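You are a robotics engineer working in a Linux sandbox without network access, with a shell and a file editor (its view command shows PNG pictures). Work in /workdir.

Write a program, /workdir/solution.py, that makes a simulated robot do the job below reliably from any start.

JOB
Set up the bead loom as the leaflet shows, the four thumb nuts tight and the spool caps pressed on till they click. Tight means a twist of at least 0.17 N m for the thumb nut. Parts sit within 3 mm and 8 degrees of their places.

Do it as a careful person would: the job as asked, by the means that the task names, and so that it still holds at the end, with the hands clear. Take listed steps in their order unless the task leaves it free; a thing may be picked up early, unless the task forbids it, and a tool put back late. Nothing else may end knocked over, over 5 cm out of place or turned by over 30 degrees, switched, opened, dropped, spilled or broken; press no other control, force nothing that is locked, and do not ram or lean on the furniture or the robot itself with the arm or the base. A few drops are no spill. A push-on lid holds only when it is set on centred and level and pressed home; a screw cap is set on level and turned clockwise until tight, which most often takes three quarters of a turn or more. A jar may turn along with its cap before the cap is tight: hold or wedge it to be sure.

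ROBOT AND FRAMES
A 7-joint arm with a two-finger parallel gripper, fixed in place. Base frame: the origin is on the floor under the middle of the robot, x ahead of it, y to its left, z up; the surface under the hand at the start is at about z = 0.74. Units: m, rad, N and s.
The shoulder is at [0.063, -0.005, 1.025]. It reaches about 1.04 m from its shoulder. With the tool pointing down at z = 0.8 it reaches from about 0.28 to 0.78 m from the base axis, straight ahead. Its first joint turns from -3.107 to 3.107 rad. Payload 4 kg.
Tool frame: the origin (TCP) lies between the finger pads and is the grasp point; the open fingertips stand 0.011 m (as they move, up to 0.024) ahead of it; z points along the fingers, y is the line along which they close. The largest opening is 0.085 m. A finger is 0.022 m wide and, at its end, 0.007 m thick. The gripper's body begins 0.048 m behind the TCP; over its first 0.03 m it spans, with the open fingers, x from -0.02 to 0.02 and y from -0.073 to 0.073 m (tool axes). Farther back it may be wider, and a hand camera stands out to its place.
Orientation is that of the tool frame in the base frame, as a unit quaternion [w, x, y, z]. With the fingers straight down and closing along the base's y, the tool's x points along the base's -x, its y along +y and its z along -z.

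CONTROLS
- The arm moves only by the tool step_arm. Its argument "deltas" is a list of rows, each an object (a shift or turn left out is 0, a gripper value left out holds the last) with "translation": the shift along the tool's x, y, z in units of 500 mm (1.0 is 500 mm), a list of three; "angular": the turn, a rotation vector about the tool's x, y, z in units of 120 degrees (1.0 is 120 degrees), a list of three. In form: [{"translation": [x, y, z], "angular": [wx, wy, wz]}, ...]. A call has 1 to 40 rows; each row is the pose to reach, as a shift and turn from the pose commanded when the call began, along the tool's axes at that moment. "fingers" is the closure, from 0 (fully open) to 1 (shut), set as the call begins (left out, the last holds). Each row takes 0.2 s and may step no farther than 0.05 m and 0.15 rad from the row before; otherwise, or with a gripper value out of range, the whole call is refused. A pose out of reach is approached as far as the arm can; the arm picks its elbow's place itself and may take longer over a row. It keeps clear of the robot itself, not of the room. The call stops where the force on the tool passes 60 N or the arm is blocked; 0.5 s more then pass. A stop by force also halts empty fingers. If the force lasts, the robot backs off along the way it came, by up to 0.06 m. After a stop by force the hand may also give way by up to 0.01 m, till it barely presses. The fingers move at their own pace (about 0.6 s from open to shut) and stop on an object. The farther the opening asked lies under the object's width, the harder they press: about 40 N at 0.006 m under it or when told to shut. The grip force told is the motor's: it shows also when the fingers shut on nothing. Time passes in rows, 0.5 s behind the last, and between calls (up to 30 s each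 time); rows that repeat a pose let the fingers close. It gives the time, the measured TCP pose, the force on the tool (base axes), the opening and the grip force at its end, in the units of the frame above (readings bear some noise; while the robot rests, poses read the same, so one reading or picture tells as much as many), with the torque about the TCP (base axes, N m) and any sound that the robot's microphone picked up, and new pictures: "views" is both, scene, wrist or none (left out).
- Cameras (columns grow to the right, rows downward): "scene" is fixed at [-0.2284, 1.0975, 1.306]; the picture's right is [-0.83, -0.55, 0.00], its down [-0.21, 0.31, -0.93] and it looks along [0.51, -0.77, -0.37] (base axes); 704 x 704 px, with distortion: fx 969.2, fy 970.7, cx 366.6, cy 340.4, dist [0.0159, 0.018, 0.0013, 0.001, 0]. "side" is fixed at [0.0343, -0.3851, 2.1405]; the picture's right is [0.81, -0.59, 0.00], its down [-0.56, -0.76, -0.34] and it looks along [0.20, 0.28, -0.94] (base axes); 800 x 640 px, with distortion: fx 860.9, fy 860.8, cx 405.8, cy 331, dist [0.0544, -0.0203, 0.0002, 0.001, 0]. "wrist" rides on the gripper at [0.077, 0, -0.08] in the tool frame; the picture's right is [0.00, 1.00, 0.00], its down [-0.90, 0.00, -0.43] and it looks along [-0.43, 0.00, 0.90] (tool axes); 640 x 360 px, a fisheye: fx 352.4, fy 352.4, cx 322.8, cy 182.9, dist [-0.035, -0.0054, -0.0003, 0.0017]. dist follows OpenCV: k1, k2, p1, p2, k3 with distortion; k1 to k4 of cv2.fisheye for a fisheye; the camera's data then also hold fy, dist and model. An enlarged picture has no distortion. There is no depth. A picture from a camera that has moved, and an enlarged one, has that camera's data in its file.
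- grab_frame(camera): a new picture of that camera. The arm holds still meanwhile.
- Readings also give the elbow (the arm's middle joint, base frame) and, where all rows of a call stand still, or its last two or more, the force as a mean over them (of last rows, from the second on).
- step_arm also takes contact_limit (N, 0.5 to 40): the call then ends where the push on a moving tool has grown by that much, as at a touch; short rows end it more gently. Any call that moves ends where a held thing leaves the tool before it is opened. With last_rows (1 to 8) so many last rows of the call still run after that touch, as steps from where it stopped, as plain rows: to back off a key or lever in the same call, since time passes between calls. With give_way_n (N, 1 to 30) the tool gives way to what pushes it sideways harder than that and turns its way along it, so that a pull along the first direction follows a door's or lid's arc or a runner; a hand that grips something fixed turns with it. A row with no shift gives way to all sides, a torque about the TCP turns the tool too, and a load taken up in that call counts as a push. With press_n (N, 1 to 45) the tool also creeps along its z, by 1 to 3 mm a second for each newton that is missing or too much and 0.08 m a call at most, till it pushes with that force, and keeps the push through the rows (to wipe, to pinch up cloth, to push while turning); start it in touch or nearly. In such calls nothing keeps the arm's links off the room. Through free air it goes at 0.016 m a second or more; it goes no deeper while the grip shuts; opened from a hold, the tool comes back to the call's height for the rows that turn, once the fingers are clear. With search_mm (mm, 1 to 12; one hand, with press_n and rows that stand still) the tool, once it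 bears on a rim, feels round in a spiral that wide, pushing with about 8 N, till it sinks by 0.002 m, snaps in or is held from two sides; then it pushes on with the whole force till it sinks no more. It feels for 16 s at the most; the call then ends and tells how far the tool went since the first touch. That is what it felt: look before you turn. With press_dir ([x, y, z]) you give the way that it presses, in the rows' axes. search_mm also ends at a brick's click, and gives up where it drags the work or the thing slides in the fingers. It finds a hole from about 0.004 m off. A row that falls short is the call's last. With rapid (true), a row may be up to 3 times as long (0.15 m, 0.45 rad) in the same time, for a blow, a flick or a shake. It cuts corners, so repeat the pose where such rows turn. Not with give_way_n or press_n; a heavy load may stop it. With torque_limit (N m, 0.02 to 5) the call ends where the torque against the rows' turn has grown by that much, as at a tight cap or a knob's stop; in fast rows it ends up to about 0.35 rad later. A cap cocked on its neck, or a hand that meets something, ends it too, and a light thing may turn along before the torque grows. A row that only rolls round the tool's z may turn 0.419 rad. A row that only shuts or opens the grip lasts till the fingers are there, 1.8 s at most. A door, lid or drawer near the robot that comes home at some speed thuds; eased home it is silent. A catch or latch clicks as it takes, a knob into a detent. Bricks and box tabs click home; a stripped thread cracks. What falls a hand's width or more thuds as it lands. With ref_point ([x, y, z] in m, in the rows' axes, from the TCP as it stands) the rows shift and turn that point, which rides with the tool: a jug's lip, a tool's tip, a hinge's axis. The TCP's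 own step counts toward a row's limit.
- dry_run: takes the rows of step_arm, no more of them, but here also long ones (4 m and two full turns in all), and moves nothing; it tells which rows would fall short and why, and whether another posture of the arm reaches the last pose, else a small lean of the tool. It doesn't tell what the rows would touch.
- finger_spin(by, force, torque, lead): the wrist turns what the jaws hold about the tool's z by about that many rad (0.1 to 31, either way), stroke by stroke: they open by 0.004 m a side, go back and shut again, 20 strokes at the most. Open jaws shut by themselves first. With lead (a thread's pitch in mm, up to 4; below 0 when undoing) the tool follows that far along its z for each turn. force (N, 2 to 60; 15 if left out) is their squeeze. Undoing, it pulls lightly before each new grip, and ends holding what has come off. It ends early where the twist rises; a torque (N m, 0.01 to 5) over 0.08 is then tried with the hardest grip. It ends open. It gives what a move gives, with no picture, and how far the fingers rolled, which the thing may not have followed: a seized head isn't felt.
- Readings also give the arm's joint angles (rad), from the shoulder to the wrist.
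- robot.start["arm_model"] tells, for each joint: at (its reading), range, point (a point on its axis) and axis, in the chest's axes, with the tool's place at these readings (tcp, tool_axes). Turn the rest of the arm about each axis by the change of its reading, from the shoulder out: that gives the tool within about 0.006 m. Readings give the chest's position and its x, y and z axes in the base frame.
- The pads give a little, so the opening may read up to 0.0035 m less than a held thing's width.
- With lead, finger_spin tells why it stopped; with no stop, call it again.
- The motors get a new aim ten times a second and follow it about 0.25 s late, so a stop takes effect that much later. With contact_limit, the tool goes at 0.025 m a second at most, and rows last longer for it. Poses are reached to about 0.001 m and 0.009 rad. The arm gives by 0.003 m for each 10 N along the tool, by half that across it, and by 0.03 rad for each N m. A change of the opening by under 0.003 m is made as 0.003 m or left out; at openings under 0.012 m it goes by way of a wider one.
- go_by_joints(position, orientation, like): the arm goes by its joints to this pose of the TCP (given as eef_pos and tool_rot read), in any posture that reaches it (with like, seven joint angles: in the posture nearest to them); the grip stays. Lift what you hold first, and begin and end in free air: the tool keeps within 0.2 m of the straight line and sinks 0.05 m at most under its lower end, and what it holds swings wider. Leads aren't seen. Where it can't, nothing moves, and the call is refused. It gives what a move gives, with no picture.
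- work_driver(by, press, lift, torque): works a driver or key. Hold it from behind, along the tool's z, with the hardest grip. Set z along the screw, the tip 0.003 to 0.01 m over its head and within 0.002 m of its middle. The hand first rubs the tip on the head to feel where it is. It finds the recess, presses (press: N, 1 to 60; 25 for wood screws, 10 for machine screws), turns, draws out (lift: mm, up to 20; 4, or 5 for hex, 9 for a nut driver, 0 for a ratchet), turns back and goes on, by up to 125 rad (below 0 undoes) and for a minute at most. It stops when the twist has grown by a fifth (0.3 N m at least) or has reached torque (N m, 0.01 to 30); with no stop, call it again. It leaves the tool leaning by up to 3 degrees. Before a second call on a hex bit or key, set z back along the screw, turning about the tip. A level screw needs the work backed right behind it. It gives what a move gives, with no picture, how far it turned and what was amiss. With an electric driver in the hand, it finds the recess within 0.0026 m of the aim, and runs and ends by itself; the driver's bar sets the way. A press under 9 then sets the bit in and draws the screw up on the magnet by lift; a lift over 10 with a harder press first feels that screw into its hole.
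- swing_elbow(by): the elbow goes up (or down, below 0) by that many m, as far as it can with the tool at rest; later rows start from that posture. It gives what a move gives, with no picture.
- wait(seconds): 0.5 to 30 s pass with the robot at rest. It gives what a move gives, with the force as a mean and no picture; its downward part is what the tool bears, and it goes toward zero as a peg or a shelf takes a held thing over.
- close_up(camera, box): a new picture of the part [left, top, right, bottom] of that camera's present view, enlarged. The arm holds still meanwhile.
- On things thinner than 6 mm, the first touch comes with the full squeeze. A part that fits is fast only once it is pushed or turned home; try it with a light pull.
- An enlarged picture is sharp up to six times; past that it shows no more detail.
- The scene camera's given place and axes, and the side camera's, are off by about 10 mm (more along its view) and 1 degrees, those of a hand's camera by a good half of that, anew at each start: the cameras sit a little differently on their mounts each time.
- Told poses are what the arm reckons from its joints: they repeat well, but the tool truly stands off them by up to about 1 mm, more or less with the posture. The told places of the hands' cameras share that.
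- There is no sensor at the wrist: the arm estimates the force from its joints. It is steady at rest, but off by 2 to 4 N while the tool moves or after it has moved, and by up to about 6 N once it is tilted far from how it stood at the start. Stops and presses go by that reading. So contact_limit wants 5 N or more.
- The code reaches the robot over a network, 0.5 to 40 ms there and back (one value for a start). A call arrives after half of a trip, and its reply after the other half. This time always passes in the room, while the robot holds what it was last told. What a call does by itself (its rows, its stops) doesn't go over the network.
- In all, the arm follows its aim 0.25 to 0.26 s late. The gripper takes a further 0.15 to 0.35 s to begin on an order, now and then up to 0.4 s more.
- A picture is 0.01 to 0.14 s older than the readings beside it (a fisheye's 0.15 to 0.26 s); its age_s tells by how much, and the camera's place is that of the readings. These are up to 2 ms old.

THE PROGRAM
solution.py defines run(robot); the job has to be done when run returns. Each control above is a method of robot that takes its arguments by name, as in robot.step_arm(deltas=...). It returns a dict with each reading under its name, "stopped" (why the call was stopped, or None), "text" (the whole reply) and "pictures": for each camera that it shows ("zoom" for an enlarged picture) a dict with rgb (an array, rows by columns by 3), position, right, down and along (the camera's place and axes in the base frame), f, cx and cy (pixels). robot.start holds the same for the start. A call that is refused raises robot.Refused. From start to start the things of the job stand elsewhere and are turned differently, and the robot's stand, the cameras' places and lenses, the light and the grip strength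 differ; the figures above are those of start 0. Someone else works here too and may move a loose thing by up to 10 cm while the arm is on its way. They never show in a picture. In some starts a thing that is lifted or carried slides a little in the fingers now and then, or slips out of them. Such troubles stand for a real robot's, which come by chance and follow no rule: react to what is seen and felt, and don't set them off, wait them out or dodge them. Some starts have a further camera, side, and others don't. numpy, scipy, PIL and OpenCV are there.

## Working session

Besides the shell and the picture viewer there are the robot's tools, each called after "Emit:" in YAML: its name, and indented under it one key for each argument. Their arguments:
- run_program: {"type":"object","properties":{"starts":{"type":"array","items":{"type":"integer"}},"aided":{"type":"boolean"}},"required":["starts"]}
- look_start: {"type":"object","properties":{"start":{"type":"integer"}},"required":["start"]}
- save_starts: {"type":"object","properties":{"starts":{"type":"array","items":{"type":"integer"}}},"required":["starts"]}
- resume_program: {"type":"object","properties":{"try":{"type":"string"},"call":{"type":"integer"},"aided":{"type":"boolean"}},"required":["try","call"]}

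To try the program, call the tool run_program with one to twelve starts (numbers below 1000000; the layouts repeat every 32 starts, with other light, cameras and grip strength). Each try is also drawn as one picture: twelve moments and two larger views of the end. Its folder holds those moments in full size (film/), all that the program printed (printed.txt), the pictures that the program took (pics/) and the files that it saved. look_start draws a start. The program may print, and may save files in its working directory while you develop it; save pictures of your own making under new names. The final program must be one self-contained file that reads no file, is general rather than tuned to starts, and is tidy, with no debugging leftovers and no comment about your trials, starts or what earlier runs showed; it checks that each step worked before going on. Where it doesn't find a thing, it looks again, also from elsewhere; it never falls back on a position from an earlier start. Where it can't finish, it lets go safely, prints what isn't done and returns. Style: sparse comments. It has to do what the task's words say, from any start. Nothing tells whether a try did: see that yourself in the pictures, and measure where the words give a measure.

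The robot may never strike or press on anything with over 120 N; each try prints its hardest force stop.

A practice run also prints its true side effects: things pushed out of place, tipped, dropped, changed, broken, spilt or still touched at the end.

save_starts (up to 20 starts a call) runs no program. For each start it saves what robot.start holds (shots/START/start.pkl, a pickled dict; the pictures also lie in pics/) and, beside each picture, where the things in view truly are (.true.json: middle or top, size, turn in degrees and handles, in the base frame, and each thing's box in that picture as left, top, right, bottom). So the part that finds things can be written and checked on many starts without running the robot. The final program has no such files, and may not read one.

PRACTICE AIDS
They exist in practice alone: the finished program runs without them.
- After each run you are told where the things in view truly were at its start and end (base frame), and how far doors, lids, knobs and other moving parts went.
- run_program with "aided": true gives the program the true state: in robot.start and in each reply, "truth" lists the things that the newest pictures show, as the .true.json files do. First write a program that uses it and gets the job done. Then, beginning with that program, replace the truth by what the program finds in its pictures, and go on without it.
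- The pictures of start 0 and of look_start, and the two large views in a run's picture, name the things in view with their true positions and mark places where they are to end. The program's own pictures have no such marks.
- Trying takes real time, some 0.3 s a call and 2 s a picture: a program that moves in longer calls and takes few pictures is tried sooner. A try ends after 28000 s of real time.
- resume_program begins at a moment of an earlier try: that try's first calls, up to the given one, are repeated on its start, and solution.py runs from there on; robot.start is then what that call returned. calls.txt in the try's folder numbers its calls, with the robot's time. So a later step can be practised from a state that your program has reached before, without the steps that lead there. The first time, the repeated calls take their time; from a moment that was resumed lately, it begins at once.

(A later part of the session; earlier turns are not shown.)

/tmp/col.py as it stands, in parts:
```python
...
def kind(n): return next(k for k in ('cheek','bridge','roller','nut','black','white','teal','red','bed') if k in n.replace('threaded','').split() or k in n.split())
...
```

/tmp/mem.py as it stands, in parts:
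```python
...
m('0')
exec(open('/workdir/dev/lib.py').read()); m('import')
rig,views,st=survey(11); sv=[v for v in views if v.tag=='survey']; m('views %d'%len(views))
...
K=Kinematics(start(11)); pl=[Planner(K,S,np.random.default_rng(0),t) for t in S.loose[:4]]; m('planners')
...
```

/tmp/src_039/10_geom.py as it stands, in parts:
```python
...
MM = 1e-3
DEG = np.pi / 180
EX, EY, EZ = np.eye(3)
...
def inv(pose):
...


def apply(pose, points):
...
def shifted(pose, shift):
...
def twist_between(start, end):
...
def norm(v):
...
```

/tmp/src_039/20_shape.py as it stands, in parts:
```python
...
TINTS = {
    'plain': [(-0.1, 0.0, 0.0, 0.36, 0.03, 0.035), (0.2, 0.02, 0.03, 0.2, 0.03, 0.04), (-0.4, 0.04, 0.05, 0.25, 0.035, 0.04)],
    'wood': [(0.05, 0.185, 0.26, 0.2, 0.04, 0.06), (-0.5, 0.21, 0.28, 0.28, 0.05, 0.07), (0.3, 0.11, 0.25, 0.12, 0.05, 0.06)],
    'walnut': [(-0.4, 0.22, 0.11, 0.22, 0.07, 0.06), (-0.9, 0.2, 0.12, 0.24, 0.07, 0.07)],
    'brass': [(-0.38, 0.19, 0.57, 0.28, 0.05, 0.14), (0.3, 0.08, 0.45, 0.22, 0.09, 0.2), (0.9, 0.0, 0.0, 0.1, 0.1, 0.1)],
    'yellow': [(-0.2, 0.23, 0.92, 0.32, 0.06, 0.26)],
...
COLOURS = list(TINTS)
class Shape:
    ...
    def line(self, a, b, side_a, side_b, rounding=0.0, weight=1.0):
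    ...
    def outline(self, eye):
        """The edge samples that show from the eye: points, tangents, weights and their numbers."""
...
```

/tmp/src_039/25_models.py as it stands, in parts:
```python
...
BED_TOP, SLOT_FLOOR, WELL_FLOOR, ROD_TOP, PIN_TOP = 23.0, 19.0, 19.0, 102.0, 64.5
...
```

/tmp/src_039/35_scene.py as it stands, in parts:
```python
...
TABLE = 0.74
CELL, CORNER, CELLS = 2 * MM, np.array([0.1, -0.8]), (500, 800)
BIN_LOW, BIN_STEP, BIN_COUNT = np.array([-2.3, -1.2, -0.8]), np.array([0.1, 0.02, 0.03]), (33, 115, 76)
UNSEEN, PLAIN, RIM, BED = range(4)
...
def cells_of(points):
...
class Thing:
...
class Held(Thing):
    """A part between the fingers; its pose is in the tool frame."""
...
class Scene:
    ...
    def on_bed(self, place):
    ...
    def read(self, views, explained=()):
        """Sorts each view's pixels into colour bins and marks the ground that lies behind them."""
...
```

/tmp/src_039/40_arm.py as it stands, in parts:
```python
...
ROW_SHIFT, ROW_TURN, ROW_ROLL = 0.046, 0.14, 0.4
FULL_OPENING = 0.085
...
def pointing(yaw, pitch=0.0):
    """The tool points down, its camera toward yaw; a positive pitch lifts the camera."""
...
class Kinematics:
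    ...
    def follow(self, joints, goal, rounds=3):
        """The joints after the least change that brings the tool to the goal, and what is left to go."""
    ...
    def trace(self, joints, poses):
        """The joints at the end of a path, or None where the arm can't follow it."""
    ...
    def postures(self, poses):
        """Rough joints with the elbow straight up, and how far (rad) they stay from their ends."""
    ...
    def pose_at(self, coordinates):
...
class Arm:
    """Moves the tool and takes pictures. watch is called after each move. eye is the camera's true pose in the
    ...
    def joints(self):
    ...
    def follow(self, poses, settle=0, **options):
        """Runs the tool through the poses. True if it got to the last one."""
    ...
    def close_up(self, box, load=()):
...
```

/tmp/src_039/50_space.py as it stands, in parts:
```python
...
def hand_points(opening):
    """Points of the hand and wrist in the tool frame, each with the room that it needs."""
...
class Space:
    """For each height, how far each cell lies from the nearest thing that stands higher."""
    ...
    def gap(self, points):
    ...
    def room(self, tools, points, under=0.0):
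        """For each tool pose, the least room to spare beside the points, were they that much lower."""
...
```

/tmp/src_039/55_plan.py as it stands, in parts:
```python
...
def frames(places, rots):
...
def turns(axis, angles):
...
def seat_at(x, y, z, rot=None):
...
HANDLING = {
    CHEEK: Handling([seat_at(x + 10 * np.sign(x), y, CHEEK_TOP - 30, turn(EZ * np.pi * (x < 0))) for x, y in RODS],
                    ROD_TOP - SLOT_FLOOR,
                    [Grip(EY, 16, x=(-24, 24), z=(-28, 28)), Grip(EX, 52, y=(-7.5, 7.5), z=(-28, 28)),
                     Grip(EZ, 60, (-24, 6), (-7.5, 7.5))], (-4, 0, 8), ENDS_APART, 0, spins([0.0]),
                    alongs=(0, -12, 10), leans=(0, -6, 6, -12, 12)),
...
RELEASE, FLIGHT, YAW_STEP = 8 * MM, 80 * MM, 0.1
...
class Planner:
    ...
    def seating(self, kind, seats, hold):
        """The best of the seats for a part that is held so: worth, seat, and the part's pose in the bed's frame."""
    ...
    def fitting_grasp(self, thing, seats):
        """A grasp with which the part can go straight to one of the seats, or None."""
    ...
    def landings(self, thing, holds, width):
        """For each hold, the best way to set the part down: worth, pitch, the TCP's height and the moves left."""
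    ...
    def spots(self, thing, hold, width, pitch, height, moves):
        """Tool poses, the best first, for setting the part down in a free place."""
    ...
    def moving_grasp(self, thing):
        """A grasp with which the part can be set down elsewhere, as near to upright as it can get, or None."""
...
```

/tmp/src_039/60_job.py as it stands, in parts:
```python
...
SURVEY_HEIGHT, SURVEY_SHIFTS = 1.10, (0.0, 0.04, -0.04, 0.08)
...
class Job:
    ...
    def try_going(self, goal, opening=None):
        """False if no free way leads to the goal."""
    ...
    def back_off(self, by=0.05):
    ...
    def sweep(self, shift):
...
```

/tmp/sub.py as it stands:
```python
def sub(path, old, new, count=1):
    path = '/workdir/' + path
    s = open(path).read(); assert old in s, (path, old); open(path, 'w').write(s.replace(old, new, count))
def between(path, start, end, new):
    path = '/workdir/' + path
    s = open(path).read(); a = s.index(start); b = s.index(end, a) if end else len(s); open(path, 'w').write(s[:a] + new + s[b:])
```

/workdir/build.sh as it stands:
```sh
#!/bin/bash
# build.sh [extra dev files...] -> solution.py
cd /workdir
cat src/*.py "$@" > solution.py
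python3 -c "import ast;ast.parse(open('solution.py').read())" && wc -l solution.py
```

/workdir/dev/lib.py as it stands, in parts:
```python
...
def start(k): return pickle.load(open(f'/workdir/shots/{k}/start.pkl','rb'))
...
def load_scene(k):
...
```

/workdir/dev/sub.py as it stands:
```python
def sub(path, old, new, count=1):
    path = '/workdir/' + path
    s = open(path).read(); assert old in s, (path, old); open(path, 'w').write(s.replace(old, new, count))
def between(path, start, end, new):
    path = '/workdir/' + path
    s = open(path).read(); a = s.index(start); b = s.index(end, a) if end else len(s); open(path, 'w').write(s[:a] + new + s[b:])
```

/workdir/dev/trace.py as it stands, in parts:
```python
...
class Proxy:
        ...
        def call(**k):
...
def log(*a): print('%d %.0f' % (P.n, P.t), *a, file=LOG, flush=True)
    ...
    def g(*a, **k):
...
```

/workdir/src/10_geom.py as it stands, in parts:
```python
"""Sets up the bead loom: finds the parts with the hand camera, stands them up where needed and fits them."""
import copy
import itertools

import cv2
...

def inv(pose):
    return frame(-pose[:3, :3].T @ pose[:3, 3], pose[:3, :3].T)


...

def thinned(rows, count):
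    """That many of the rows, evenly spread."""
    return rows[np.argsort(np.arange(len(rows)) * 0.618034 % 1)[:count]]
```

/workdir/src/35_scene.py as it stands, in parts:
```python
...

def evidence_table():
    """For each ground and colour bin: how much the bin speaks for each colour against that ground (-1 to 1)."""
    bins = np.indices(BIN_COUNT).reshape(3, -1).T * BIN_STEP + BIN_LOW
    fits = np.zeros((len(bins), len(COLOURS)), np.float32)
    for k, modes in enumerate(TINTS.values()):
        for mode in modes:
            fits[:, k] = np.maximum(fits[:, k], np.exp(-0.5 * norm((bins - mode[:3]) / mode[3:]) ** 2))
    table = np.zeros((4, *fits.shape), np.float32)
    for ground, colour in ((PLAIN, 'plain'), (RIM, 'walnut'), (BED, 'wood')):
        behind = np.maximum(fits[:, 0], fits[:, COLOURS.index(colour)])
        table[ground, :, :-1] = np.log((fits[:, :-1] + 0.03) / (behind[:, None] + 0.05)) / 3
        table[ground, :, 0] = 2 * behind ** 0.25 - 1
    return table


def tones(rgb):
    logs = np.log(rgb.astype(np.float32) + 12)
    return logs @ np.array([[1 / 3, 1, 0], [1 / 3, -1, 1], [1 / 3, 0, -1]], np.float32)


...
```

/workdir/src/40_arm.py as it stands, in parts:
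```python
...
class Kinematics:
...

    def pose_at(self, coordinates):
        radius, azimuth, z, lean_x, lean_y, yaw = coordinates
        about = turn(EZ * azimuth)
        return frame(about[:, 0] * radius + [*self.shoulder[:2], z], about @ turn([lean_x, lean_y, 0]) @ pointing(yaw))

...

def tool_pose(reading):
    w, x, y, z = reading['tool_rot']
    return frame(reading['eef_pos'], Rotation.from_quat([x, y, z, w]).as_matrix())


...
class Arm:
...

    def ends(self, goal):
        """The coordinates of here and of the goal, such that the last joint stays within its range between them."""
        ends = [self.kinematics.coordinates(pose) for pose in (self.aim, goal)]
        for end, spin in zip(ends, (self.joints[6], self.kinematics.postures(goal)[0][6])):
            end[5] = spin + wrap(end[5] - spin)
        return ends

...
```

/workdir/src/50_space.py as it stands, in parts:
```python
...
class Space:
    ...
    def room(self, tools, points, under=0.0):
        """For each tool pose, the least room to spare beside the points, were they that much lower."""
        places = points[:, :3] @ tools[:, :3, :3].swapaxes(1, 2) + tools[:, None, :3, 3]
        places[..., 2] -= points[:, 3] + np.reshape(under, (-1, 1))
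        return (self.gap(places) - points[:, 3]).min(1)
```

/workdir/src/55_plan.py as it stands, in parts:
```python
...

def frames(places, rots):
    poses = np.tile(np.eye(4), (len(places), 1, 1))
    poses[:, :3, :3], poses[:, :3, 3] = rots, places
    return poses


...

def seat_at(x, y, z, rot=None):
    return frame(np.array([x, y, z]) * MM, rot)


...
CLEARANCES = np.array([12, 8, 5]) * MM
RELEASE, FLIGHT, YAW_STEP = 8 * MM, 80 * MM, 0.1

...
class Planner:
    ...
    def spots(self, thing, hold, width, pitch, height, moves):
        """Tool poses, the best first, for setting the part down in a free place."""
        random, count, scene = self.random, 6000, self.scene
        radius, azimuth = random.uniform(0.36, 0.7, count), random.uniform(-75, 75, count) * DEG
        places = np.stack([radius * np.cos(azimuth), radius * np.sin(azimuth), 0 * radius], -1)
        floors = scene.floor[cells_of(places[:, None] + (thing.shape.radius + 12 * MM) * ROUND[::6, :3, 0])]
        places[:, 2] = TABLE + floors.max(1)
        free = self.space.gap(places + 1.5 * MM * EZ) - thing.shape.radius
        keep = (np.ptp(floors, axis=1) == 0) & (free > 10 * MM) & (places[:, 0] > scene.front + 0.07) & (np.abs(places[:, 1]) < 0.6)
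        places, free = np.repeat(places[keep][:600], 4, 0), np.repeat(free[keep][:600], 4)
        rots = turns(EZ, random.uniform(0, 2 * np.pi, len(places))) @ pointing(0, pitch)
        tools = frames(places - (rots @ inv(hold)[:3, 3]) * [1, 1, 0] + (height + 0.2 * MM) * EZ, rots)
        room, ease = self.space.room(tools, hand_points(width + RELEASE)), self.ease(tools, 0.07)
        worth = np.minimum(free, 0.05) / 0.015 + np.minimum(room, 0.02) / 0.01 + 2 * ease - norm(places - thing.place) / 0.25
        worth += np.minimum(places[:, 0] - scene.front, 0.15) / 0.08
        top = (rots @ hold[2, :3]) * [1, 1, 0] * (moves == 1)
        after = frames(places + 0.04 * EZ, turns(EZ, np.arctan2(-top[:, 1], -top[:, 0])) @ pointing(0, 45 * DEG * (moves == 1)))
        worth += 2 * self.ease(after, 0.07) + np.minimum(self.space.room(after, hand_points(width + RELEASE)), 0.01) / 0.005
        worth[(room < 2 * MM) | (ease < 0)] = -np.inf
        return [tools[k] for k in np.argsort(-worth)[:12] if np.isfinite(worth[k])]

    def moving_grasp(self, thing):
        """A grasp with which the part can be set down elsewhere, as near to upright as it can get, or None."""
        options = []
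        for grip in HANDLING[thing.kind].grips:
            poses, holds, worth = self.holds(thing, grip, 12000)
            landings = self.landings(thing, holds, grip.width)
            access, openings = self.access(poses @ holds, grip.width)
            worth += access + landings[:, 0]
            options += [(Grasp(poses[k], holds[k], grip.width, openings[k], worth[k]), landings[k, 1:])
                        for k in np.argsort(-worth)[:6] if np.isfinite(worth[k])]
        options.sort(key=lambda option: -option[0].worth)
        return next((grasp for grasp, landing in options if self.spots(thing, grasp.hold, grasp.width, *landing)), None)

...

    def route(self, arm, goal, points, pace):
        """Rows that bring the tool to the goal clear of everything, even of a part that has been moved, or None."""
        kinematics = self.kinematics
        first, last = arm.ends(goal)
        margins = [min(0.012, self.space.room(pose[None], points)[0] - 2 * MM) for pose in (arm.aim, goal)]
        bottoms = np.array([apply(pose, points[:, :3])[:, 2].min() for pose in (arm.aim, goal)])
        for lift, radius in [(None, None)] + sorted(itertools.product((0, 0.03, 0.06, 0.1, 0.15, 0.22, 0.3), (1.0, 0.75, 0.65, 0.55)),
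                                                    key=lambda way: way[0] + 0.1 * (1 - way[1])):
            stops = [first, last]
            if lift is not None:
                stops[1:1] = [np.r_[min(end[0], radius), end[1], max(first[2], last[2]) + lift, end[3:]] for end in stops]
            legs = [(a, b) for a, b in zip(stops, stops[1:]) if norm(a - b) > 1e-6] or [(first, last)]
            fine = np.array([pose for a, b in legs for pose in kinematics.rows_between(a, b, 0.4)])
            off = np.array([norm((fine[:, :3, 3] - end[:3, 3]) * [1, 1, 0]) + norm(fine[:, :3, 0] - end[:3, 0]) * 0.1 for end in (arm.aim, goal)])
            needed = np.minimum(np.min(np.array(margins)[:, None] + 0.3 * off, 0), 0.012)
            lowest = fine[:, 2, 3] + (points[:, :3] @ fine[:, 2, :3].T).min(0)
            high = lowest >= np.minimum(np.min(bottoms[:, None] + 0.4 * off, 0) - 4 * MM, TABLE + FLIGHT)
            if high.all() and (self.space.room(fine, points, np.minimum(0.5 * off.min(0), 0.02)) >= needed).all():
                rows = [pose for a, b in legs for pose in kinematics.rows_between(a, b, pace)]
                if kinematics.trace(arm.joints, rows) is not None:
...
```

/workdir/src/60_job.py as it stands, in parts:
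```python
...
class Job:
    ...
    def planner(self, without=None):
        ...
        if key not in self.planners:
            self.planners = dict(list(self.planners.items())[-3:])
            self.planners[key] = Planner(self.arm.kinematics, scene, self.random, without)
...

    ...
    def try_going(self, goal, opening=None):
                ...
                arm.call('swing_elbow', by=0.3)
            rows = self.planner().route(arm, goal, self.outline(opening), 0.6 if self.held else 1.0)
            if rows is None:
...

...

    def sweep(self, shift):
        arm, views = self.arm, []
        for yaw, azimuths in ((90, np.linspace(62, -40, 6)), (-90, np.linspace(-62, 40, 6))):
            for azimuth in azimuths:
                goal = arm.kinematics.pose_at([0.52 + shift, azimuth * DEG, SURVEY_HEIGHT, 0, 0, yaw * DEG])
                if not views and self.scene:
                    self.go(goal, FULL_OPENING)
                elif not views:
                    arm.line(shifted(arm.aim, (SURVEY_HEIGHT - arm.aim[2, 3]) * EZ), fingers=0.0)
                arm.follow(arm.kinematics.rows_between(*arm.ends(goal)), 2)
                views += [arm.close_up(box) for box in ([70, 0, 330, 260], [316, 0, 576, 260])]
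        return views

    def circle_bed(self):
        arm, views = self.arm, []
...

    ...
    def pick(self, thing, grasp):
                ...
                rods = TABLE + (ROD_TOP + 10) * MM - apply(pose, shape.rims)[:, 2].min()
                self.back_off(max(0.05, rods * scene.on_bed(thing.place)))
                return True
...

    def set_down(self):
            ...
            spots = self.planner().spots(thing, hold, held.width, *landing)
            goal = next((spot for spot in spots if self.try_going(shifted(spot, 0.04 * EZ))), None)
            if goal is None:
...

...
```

```bash
cd /workdir && cat > /tmp/e.py <<'EOF'
exec(open('/workdir/dev/sub.py').read())
G, S, A, SP, P, J = ['src/%s.py' % n for n in ('10_geom', '35_scene', '40_arm', '50_space', '55_plan', '60_job')]
src = open('/workdir/' + P).read()
helpers = src[src.index('def frames('):src.index('def seat_at(')]
sub(P, helpers, '')
sub(G, 'def inv(pose):', helpers + 'def inv(pose):')
sub(G, 'def thinned(', '''def resampled(rows, times, count):
    """The chain of rows, cut anew into that many steps of equal time."""
    ticks = np.linspace(0, times[-1], count + 1)
    return np.stack([np.interp(ticks, times, column) for column in np.transpose(rows)], -1)


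def thinned(''')
sub(G, 'import copy\n', 'import copy\nimport functools\n')

between(S, 'def evidence_table', 'def tones', '''@functools.cache
def evidence_table():
    """For each ground and colour bin: how much the bin speaks for each colour against that ground (-1 to 1)."""
    bins = np.indices(BIN_COUNT).reshape(3, -1).T * BIN_STEP + BIN_LOW
    fits = np.zeros((len(bins), len(COLOURS)), np.float32)
    for k, modes in enumerate(TINTS.values()):
        for mode in modes:
            fits[:, k] = np.maximum(fits[:, k], np.exp(-0.5 * norm((bins - mode[:3]) / mode[3:]) ** 2))
    table = np.zeros((4, *fits.shape), np.float16)
    for ground, colour in ((PLAIN, 'plain'), (RIM, 'walnut'), (BED, 'wood')):
        behind = np.maximum(fits[:, 0], fits[:, COLOURS.index(colour)])
        table[ground, :, :-1] = np.log((fits[:, :-1] + 0.03) / (behind[:, None] + 0.05)) / 3
        table[ground, :, 0] = 2 * behind ** 0.25 - 1
    return table


''')

between(A, '    def pose_at(', 'def tool_pose', '''    def poses_at(self, stops):
        radius, azimuth, z, lean_x, lean_y, yaw = np.transpose(stops)
        about, leans = turns(EZ, azimuth), Rotation.from_rotvec(np.c_[lean_x, lean_y, 0 * z]).as_matrix()
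        places = about[..., 0] * radius[:, None] + self.shoulder * [1, 1, 0] + z[:, None] * EZ
        return frames(places, about @ leans @ turns(EZ, yaw) @ pointing(0))

    def paced(self, stops, share=1.0):
        """Coordinates along a chain of them, as far apart as that share of the longest row."""
        stops = resampled(stops, np.arange(len(stops)), 12 * (len(stops) - 1))
        poses = self.poses_at(stops)
        shifts = norm(np.diff(poses[:, :3, 3], axis=0))
        angles = np.sqrt((np.diff(poses[:, :3, :3], axis=0) ** 2).sum((1, 2)) / 2)
        times = np.r_[0, np.cumsum(np.maximum(shifts / ROW_SHIFT, angles / ROW_TURN) + 1e-9)]
        return resampled(stops, times, int(times[-1] / share) + 1)

    def rows_along(self, stops, share=1.0):
        return self.poses_at(self.paced(stops, share)[1:])


''')
sub(A, '    def ends(self, goal):', '''    def unwind(self, goal):
        """Goes to the goal by the joints, so that the arm stands with its elbow up."""
        x, y, z, w = Rotation.from_matrix(goal[:3, :3]).as_quat()
        like = np.clip(self.kinematics.postures(goal)[0], *self.kinematics.limits.T)
        try:
            self.call('go_by_joints', position=goal[:3, 3].tolist(), orientation=[w, x, y, z], like=like.tolist())
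        except self.robot.Refused:
            self.call('swing_elbow', by=0.3)

    def ends(self, goal):''')

between(SP, '        places = points[:, :3] @ tools', None, '''        rooms, lowered = np.zeros(len(tools)), tools[:, :3, 3] - np.reshape(under, (-1, 1)) * EZ
        for some in np.array_split(np.arange(len(tools)), len(tools) // 100 + 1):
            places = points[:, :3] @ tools[some, :3, :3].swapaxes(1, 2) + lowered[some, None]
            places[..., 2] -= points[:, 3]
            rooms[some] = (self.gap(places) - points[:, 3]).min(1)
        return rooms
''')

sub(P, "RELEASE, FLIGHT, YAW_STEP = 8 * MM, 80 * MM, 0.1", "RELEASE, YAW_STEP = 8 * MM, 0.1\nCARRY_HEIGHT, FLIGHT_HEIGHT, SAFE_HEIGHT = 30 * MM, 80 * MM, 180 * MM")
sub(P, '''        for grip in HANDLING[thing.kind].grips:
            poses, holds, worth = self.holds(thing, grip, 12000)''', '''        for grip in 6 * HANDLING[thing.kind].grips:
            poses, holds, worth = self.holds(thing, grip, 2000)''')
sub(P, "np.argsort(-worth)[:6] if", "np.argsort(-worth)[:2] if")
sub(P, "(places[:, 0] > scene.front + 0.07)", "(places[:, 0] > scene.front + 0.1)")
sub(P, "worth += np.minimum(places[:, 0] - scene.front, 0.15) / 0.08", "worth += np.minimum(places[:, 0] - scene.front, 0.2) / 0.05")
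between(P, '    def route(', None, '''    def skim(self, stops, points, height):
        """For each stop, how low the tool may be if the points are to keep that height and clear everything."""
        poses = self.kinematics.poses_at(stops)
        ends = poses[[0, -1]]
        off = np.array([norm((poses - end)[:, :2, 3]) + 0.1 * norm((poses - end)[:, :3, 0]) for end in ends])
        needed = np.minimum(np.min(self.space.room(ends, points)[:, None] - 2 * MM + 0.3 * off, 0), 0.012)
        under = np.minimum(0.5 * off.min(0), 0.018)
        bottoms = stops[:, 2] + (points[:, :3] @ poses[:, 2, :3].T).min(0)
        rise = np.minimum(np.min(bottoms[[0, -1], None] + 0.6 * off, 0), TABLE + height) - bottoms
        blocked = self.space.room(poses, points, under - rise) < needed
        for step in 0.16 / 2 ** np.arange(6):
            rise[blocked] += step * (self.space.room(poses[blocked], points, (under - rise - step)[blocked]) < needed[blocked])
        return stops[:, 2] + rise + 5 * MM * blocked

    def way(self, first, last, radius, points, height, load):
        """The cost and the stops of a way that swings round at that radius. A load stays low and away from the
        table's edge, so that it doesn't get lost should it slip."""
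        vias = [first + share * (last - first) for share in (0.12, 0.88)]
        stops = self.kinematics.paced([first, *(np.r_[radius or via[0], via[1:]] for via in vias), last], 0.35)
        least = np.maximum(self.skim(stops, points, height), stops[:, 2] * (load is None))
        order = np.arange(len(stops))
        stops[:, 2] = (least - 0.02 * np.abs(order[:, None] - order)).max(1)
        stops = self.kinematics.paced([first, *stops, last], 0.35)
        if load is None:
            return len(stops), stops
        x, _, z = (self.kinematics.poses_at(stops) @ load.pose)[:, :3, 3].T
        return np.sum(0.05 + np.exp((self.scene.front - x) / (z - TABLE + 0.02))), stops

    def route(self, arm, goal, points, load):
        """Rows that bring the tool to the goal clear of everything, or None."""
        first, last = arm.ends(goal)
        for height in (CARRY_HEIGHT if load else FLIGHT_HEIGHT, SAFE_HEIGHT):
            ways = [self.way(first, last, radius, points, height, load) for radius in (None, 0.42, 0.5, 0.58, 0.66)]
            for _, stops in sorted(ways, key=lambda way: way[0]):
                rows = self.kinematics.rows_along(stops, 0.5 if load else 1.0)
                if self.kinematics.trace(arm.joints, rows) is not None:
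                    return rows
        return None
''')

sub(J, "list(self.planners.items())[-3:]", "list(self.planners.items())[-1:]")
sub(J, "self.outline(opening), 0.6 if self.held else 1.0)", "self.outline(opening), self.held)")
between(J, '    def sweep(', '    def circle_bed', '''    def sweep(self, shift):
        arm, views = self.arm, []
        stops = [[0.52 + shift, side * azimuth * DEG, SURVEY_HEIGHT, 0, 0, side * 90 * DEG]
                 for side in (1, -1) for azimuth in np.linspace(62, -40, 6)]
        goals = arm.kinematics.poses_at(stops)
        if not (self.scene and self.try_going(goals[0], FULL_OPENING) and abs(arm.joints[2]) < 0.6):
            arm.line(shifted(arm.aim, (SURVEY_HEIGHT - arm.aim[2, 3]) * EZ), fingers=0.0)
            arm.unwind(goals[0])
        for goal in goals:
            arm.follow(arm.kinematics.rows_along(arm.ends(goal)), 2)
            views += [arm.close_up(box) for box in ([70, 0, 330, 260], [316, 0, 576, 260])]
        return views

''')
sub(J, "self.back_off(max(0.05, rods * scene.on_bed(thing.place)))", "self.back_off(max(0.025, rods * scene.on_bed(thing.place)))")
sub(J, "self.try_going(shifted(spot, 0.04 * EZ))", "self.try_going(shifted(spot, 0.025 * EZ))")
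EOF
python3 /tmp/e.py && ./build.sh dev/trace.py && python3 -V && python3 /tmp/mem.py | tail -4 && cat > /tmp/t.py <<'EOF'
exec(open('/workdir/dev/lib.py').read())
import time
for k in (9, 4, 14):
    out = load_scene(k); S = next(x for x in out if isinstance(x, Scene))
    class R: start = start(k)
    arm = Arm(R, lambda: None); K = arm.kinematics; rnd = np.random.default_rng(0)
    im = cv2.applyColorMap(np.clip((Space(S).gaps == 0).sum(0) * 4, 0, 255).astype(np.uint8), cv2.COLORMAP_BONE)
    cv2.line(im, (0, int((S.front - CORNER[0]) / CELL)), (800, int((S.front - CORNER[0]) / CELL)), (255, 255, 255))
    for t in list(S.loose):
        pl = Planner(K, S, rnd, t); g = pl.fitting_grasp(t, HANDLING[t.kind].seats) or pl.moving_grasp(t)
        if not g: continue
        held = Held(t.kind, inv(g.hold), g.width); tool = shifted(g.pose @ g.hold, .025 * EZ)
        if g.direct:
            tg = pl.seating(t.kind, HANDLING[t.kind].seats, g.hold)[2]; goal = S.bed @ tg @ g.hold
            goal[2, 3] += (ROD_TOP + 12) * MM - apply(tg, t.shape.rims)[:, 2].min() + .008
        else:
            goal = shifted(pl.spots(Thing(t.kind, g.pose), g.hold, g.width, *pl.landings(t, g.hold[None], g.width)[0, 1:])[0], .025 * EZ)
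        arm.aim = tool; arm.reading = dict(arm.reading); arm.reading['joint angles'] = K.follow(K.postures(tool)[0], tool, 8)[0]
        rims = apply(held.pose, t.shape.rims); pts = np.vstack([hand_points(g.width), np.c_[rims, np.full(len(rims), MM)]])
        t0 = time.time(); rows = pl.route(arm, goal, pts, held)
        if rows is None: print(k, t.kind.name, 'NO ROUTE'); continue
        al = np.array([tool, *rows]); st = np.array([twist_between(a, b) for a, b in zip(al, al[1:])])
        c = (al @ held.pose)[:, :3, 3]
        print(k, t.kind.name, g.direct, len(rows), 't %.2f' % (time.time() - t0), 'step %.3f %.2f' % (norm(st[:, :3]).max(), norm(st[:, 3:]).max()), 'room %.0f' % (pl.space.room(rows, pts, .01).min() * 1e3), 'end %.4f' % norm(twist_between(rows[-1], goal)), 'z', ((c[::3, 2] - TABLE) * 100).round().astype(int))
        cv2.polylines(im, [np.stack(cells_of(c)[::-1], -1).astype(np.int32)], False, (0, 255, 0) if g.direct else (0, 0, 255))
    cv2.imwrite('/tmp/r%d.png' % k, im[:400, 80:720][::-1, ::-1])
EOF
python3 /tmp/t.py && python3 dev/tile.py 2 1 /tmp/r9.png /tmp/r4.png /tmp/r14.png
```

```text
2389 solution.py
Python 3.13.15
move thumb nut anon 337 hwm 402
fit anon 337 hwm 402
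move spool cap anon 337 hwm 402
shove anon 337 hwm 402
9 bridge True 30 t 0.05 step 0.023 0.02 room -1 end 0.0000 z [ 4  6  6  6  8 13 11  5  7 11 13]
9 bridge True 33 t 0.05 step 0.023 0.07 room -1 end 0.0000 z [ 4  4  4  9 13  7  7  5  7 12 13 13]
9 cheek True 26 t 0.04 step 0.023 0.06 room -1 end 0.0000 z [ 6  6  6  8  6  6  6  8 13]
9 cheek True 31 t 0.05 step 0.023 0.06 room -1 end 0.0000 z [ 5 11 12  7  6  8  8  8  8 12 14]
9 cheek True 30 t 0.04 step 0.022 0.07 room -1 end 0.0000 z [ 6  6  6  6  6  8  8  8  8 13 15]
9 cheek True 29 t 0.05 step 0.023 0.07 room -1 end 0.0000 z [ 6  9  9  6  8  6  6  6  8 13]
9 roller True 25 t 0.04 step 0.022 0.07 room 10 end 0.0000 z [ 4  5  4  4  4  6  6 11 11]
9 teal tin True 29 t 0.04 step 0.023 0.05 room -1 end 0.0000 z [4 7 7 6 5 5 4 5 6 9]
9 red tin True 29 t 0.04 step 0.023 0.02 room 8 end 0.0000 z [4 4 7 7 6 6 4 7 7 9]
9 roller True 25 t 0.04 step 0.023 0.07 room 11 end 0.0000 z [ 4  8  7  6  6  4  6  9 11]
9 black spool True 38 t 0.04 step 0.023 0.02 room -1 end 0.0000 z [ 5  6  5  5  6  6  5  5  6 11 13  8  9]
9 white spool False 33 t 0.05 step 0.023 0.07 room 20 end 0.0000 z [4 4 5 6 5 5 5 5 5 5 5 4]
9 thumb nut True 36 t 0.04 step 0.022 0.04 room -1 end 0.0000 z [ 4  5  5  4  5  4  4  4  4 10 13 10 13]
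9 thumb nut True 23 t 0.04 step 0.022 0.05 room -1 end 0.0000 z [ 4  4  5  5  6  6  9 12]
9 thumb nut True 19 t 0.03 step 0.023 0.05 room -1 end 0.0000 z [ 4  7  7  5  5  9 12]
9 thumb nut True 39 t 0.05 step 0.023 0.04 room 1 end 0.0000 z [ 4  4  5  4  4  5  4  4  4  5 10 13  9 13]
9 spool cap True 31 t 0.04 step 0.023 0.05 room 3 end 0.0000 z [ 4  4  5  5  4  5  4  6  9  6 11]
9 spool cap True 36 t 0.04 step 0.023 0.03 room 3 end 0.0000 z [ 4  5  4  5  5  4  4  5  8 12  7  8 13]
4 bridge True 12 t 0.02 step 0.023 0.02 room 1 end 0.0000 z [ 4  5  5  8 13]
4 bridge True 25 t 0.04 step 0.023 0.07 room 12 end 0.0000 z [ 4  4  5  5  5  5  8 13 12]
4 cheek True 17 t 0.03 step 0.022 0.07 room -1 end 0.0000 z [ 5 11 16 11 11 15]
4 roller True 29 t 0.04 step 0.023 0.07 room 6 end 0.0000 z [ 4  5  4  8 13 12  9 10 13 13]
4 cheek True 30 t 0.05 step 0.022 0.07 room -1 end 0.0000 z [ 6  6  7  6 11 15 14 11 12 15 15]
4 cheek False 44 t 0.06 step 0.023 0.01 room 10 end 0.0000 z [ 5  8 11 13 13  8  8 10 10  7  8  8  6  7  6]
4 red tin True 35 t 0.04 step 0.022 0.04 room -1 end 0.0000 z [ 4  8  7  5  4  7 12 14 10  9  5  9]
4 teal tin True 18 t 0.03 step 0.022 0.00 room -1 end 0.0000 z [ 4  5  6  5  6  7 13]
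4 roller True 29 t 0.04 step 0.023 0.00 room 6 end 0.0000 z [ 4  8  6  9 13 11  9 10 13 13]
4 cheek True 30 t 0.05 step 0.023 0.07 room -1 end 0.0000 z [ 6  6  6  8 11 15 12  8 10 15 15]
4 black spool False 27 t 0.03 step 0.022 0.07 room 21 end 0.0000 z [4 4 5 5 5 5 5 5 5 4]
4 white spool True 19 t 0.03 step 0.022 0.01 room -1 end 0.0000 z [ 5  5  6  9  6  9 12]
4 thumb nut True 22 t 0.03 step 0.022 0.03 room 1 end 0.0000 z [ 4  4  5  5  5  5  9 12]
4 thumb nut True 27 t 0.04 step 0.023 0.04 room 1 end 0.0000 z [ 4  5  4  4  5  5  5  5 11 13]
4 thumb nut False 15 t 0.02 step 0.008 0.07 room 15 end 0.0000 z [4 4 4 4 4 4]
4 thumb nut False 52 t 0.06 step 0.021 0.07 room 21 end 0.0000 z [4 6 5 6 6 5 5 6 5 5 5 6 6 5 4 4 4 4]
4 spool cap True 23 t 0.03 step 0.023 0.04 room 4 end 0.0000 z [4 5 4 5 5 5 6 8]
4 spool cap False 35 t 0.05 step 0.005 0.07 room 30 end 0.0000 z [3 4 4 4 4 4 4 4 4 4 4 4]
14 cheek False 32 t 0.05 step 0.022 0.07 room 13 end 0.0000 z [ 3  9  9 12 12 12 10  9  6  4  4]
14 bridge True 23 t 0.04 step 0.022 0.07 room -1 end 0.0000 z [ 4  5  5  4  4  8  9 13]
14 bridge True 21 t 0.04 step 0.022 0.06 room -1 end 0.0000 z [ 4  5  4  4  7  9 11 13]
14 cheek True 16 t 0.03 step 0.022 0.06 room -1 end 0.0000 z [ 5 11  6  7 12 14]
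14 cheek True 26 t 0.03 step 0.022 0.07 room -1 end 0.0000 z [ 6  6  6  7  6  8  6 11 15]
14 cheek True 17 t 0.02 step 0.022 0.07 room -1 end 0.0000 z [ 6  6  6  7 11 15]
14 roller True 49 t 0.07 step 0.023 0.07 room 3 end 0.0000 z [ 4 10 11 11  7  6  6  6 11 14 11  9  5  7 10 13 11]
14 teal tin True 19 t 0.03 step 0.022 0.05 room 15 end 0.0000 z [ 4  7  5  4  6  5 11]
14 red tin True 26 t 0.04 step 0.022 0.07 room -1 end 0.0000 z [4 6 7 6 4 5 6 5 9]
14 roller True 49 t 0.07 step 0.023 0.07 room 1 end 0.0000 z [ 4  7 10 11  9  6  6  6 10 14 11  8  7  7 10 13 11]
14 black spool True 25 t 0.04 step 0.022 0.06 room -1 end 0.0000 z [ 5  5  6  5  6  5  5  8 12]
14 thumb nut True 16 t 0.03 step 0.023 0.04 room 1 end 0.0000 z [ 4  5  4  4  9 12]
14 thumb nut True 23 t 0.04 step 0.023 0.04 room 1 end 0.0000 z [ 4  5  5  4  4  4  7 12]
14 thumb nut True 21 t 0.03 step 0.022 0.04 room 1 end 0.0000 z [ 4  5  5  4  4  6 11 13]
14 thumb nut True 14 t 0.02 step 0.023 0.04 room 1 end 0.0000 z [ 4  4  4  7 12]
14 white spool True 16 t 0.03 step 0.022 0.05 room -1 end 0.0000 z [ 5  6  5  5  8 12]
14 spool cap True 19 t 0.04 step 0.022 0.06 room 5 end 0.0000 z [ 4  4  4  4  5  8 11]
14 spool cap True 18 t 0.03 step 0.023 0.05 room 5 end 0.0000 z [ 4  5  5  4  5  8 13]
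```

```bash
cd /workdir; wc -l src/*.py; ls
```

```text
   114 src/10_geom.py
   151 src/20_shape.py
   149 src/25_models.py
   193 src/30_view.py
   400 src/35_scene.py
   300 src/40_arm.py
    60 src/50_space.py
   314 src/55_plan.py
   596 src/60_job.py
  2277 total
build.sh
dev
pics
runs
shots
solution.py
src
start0
```

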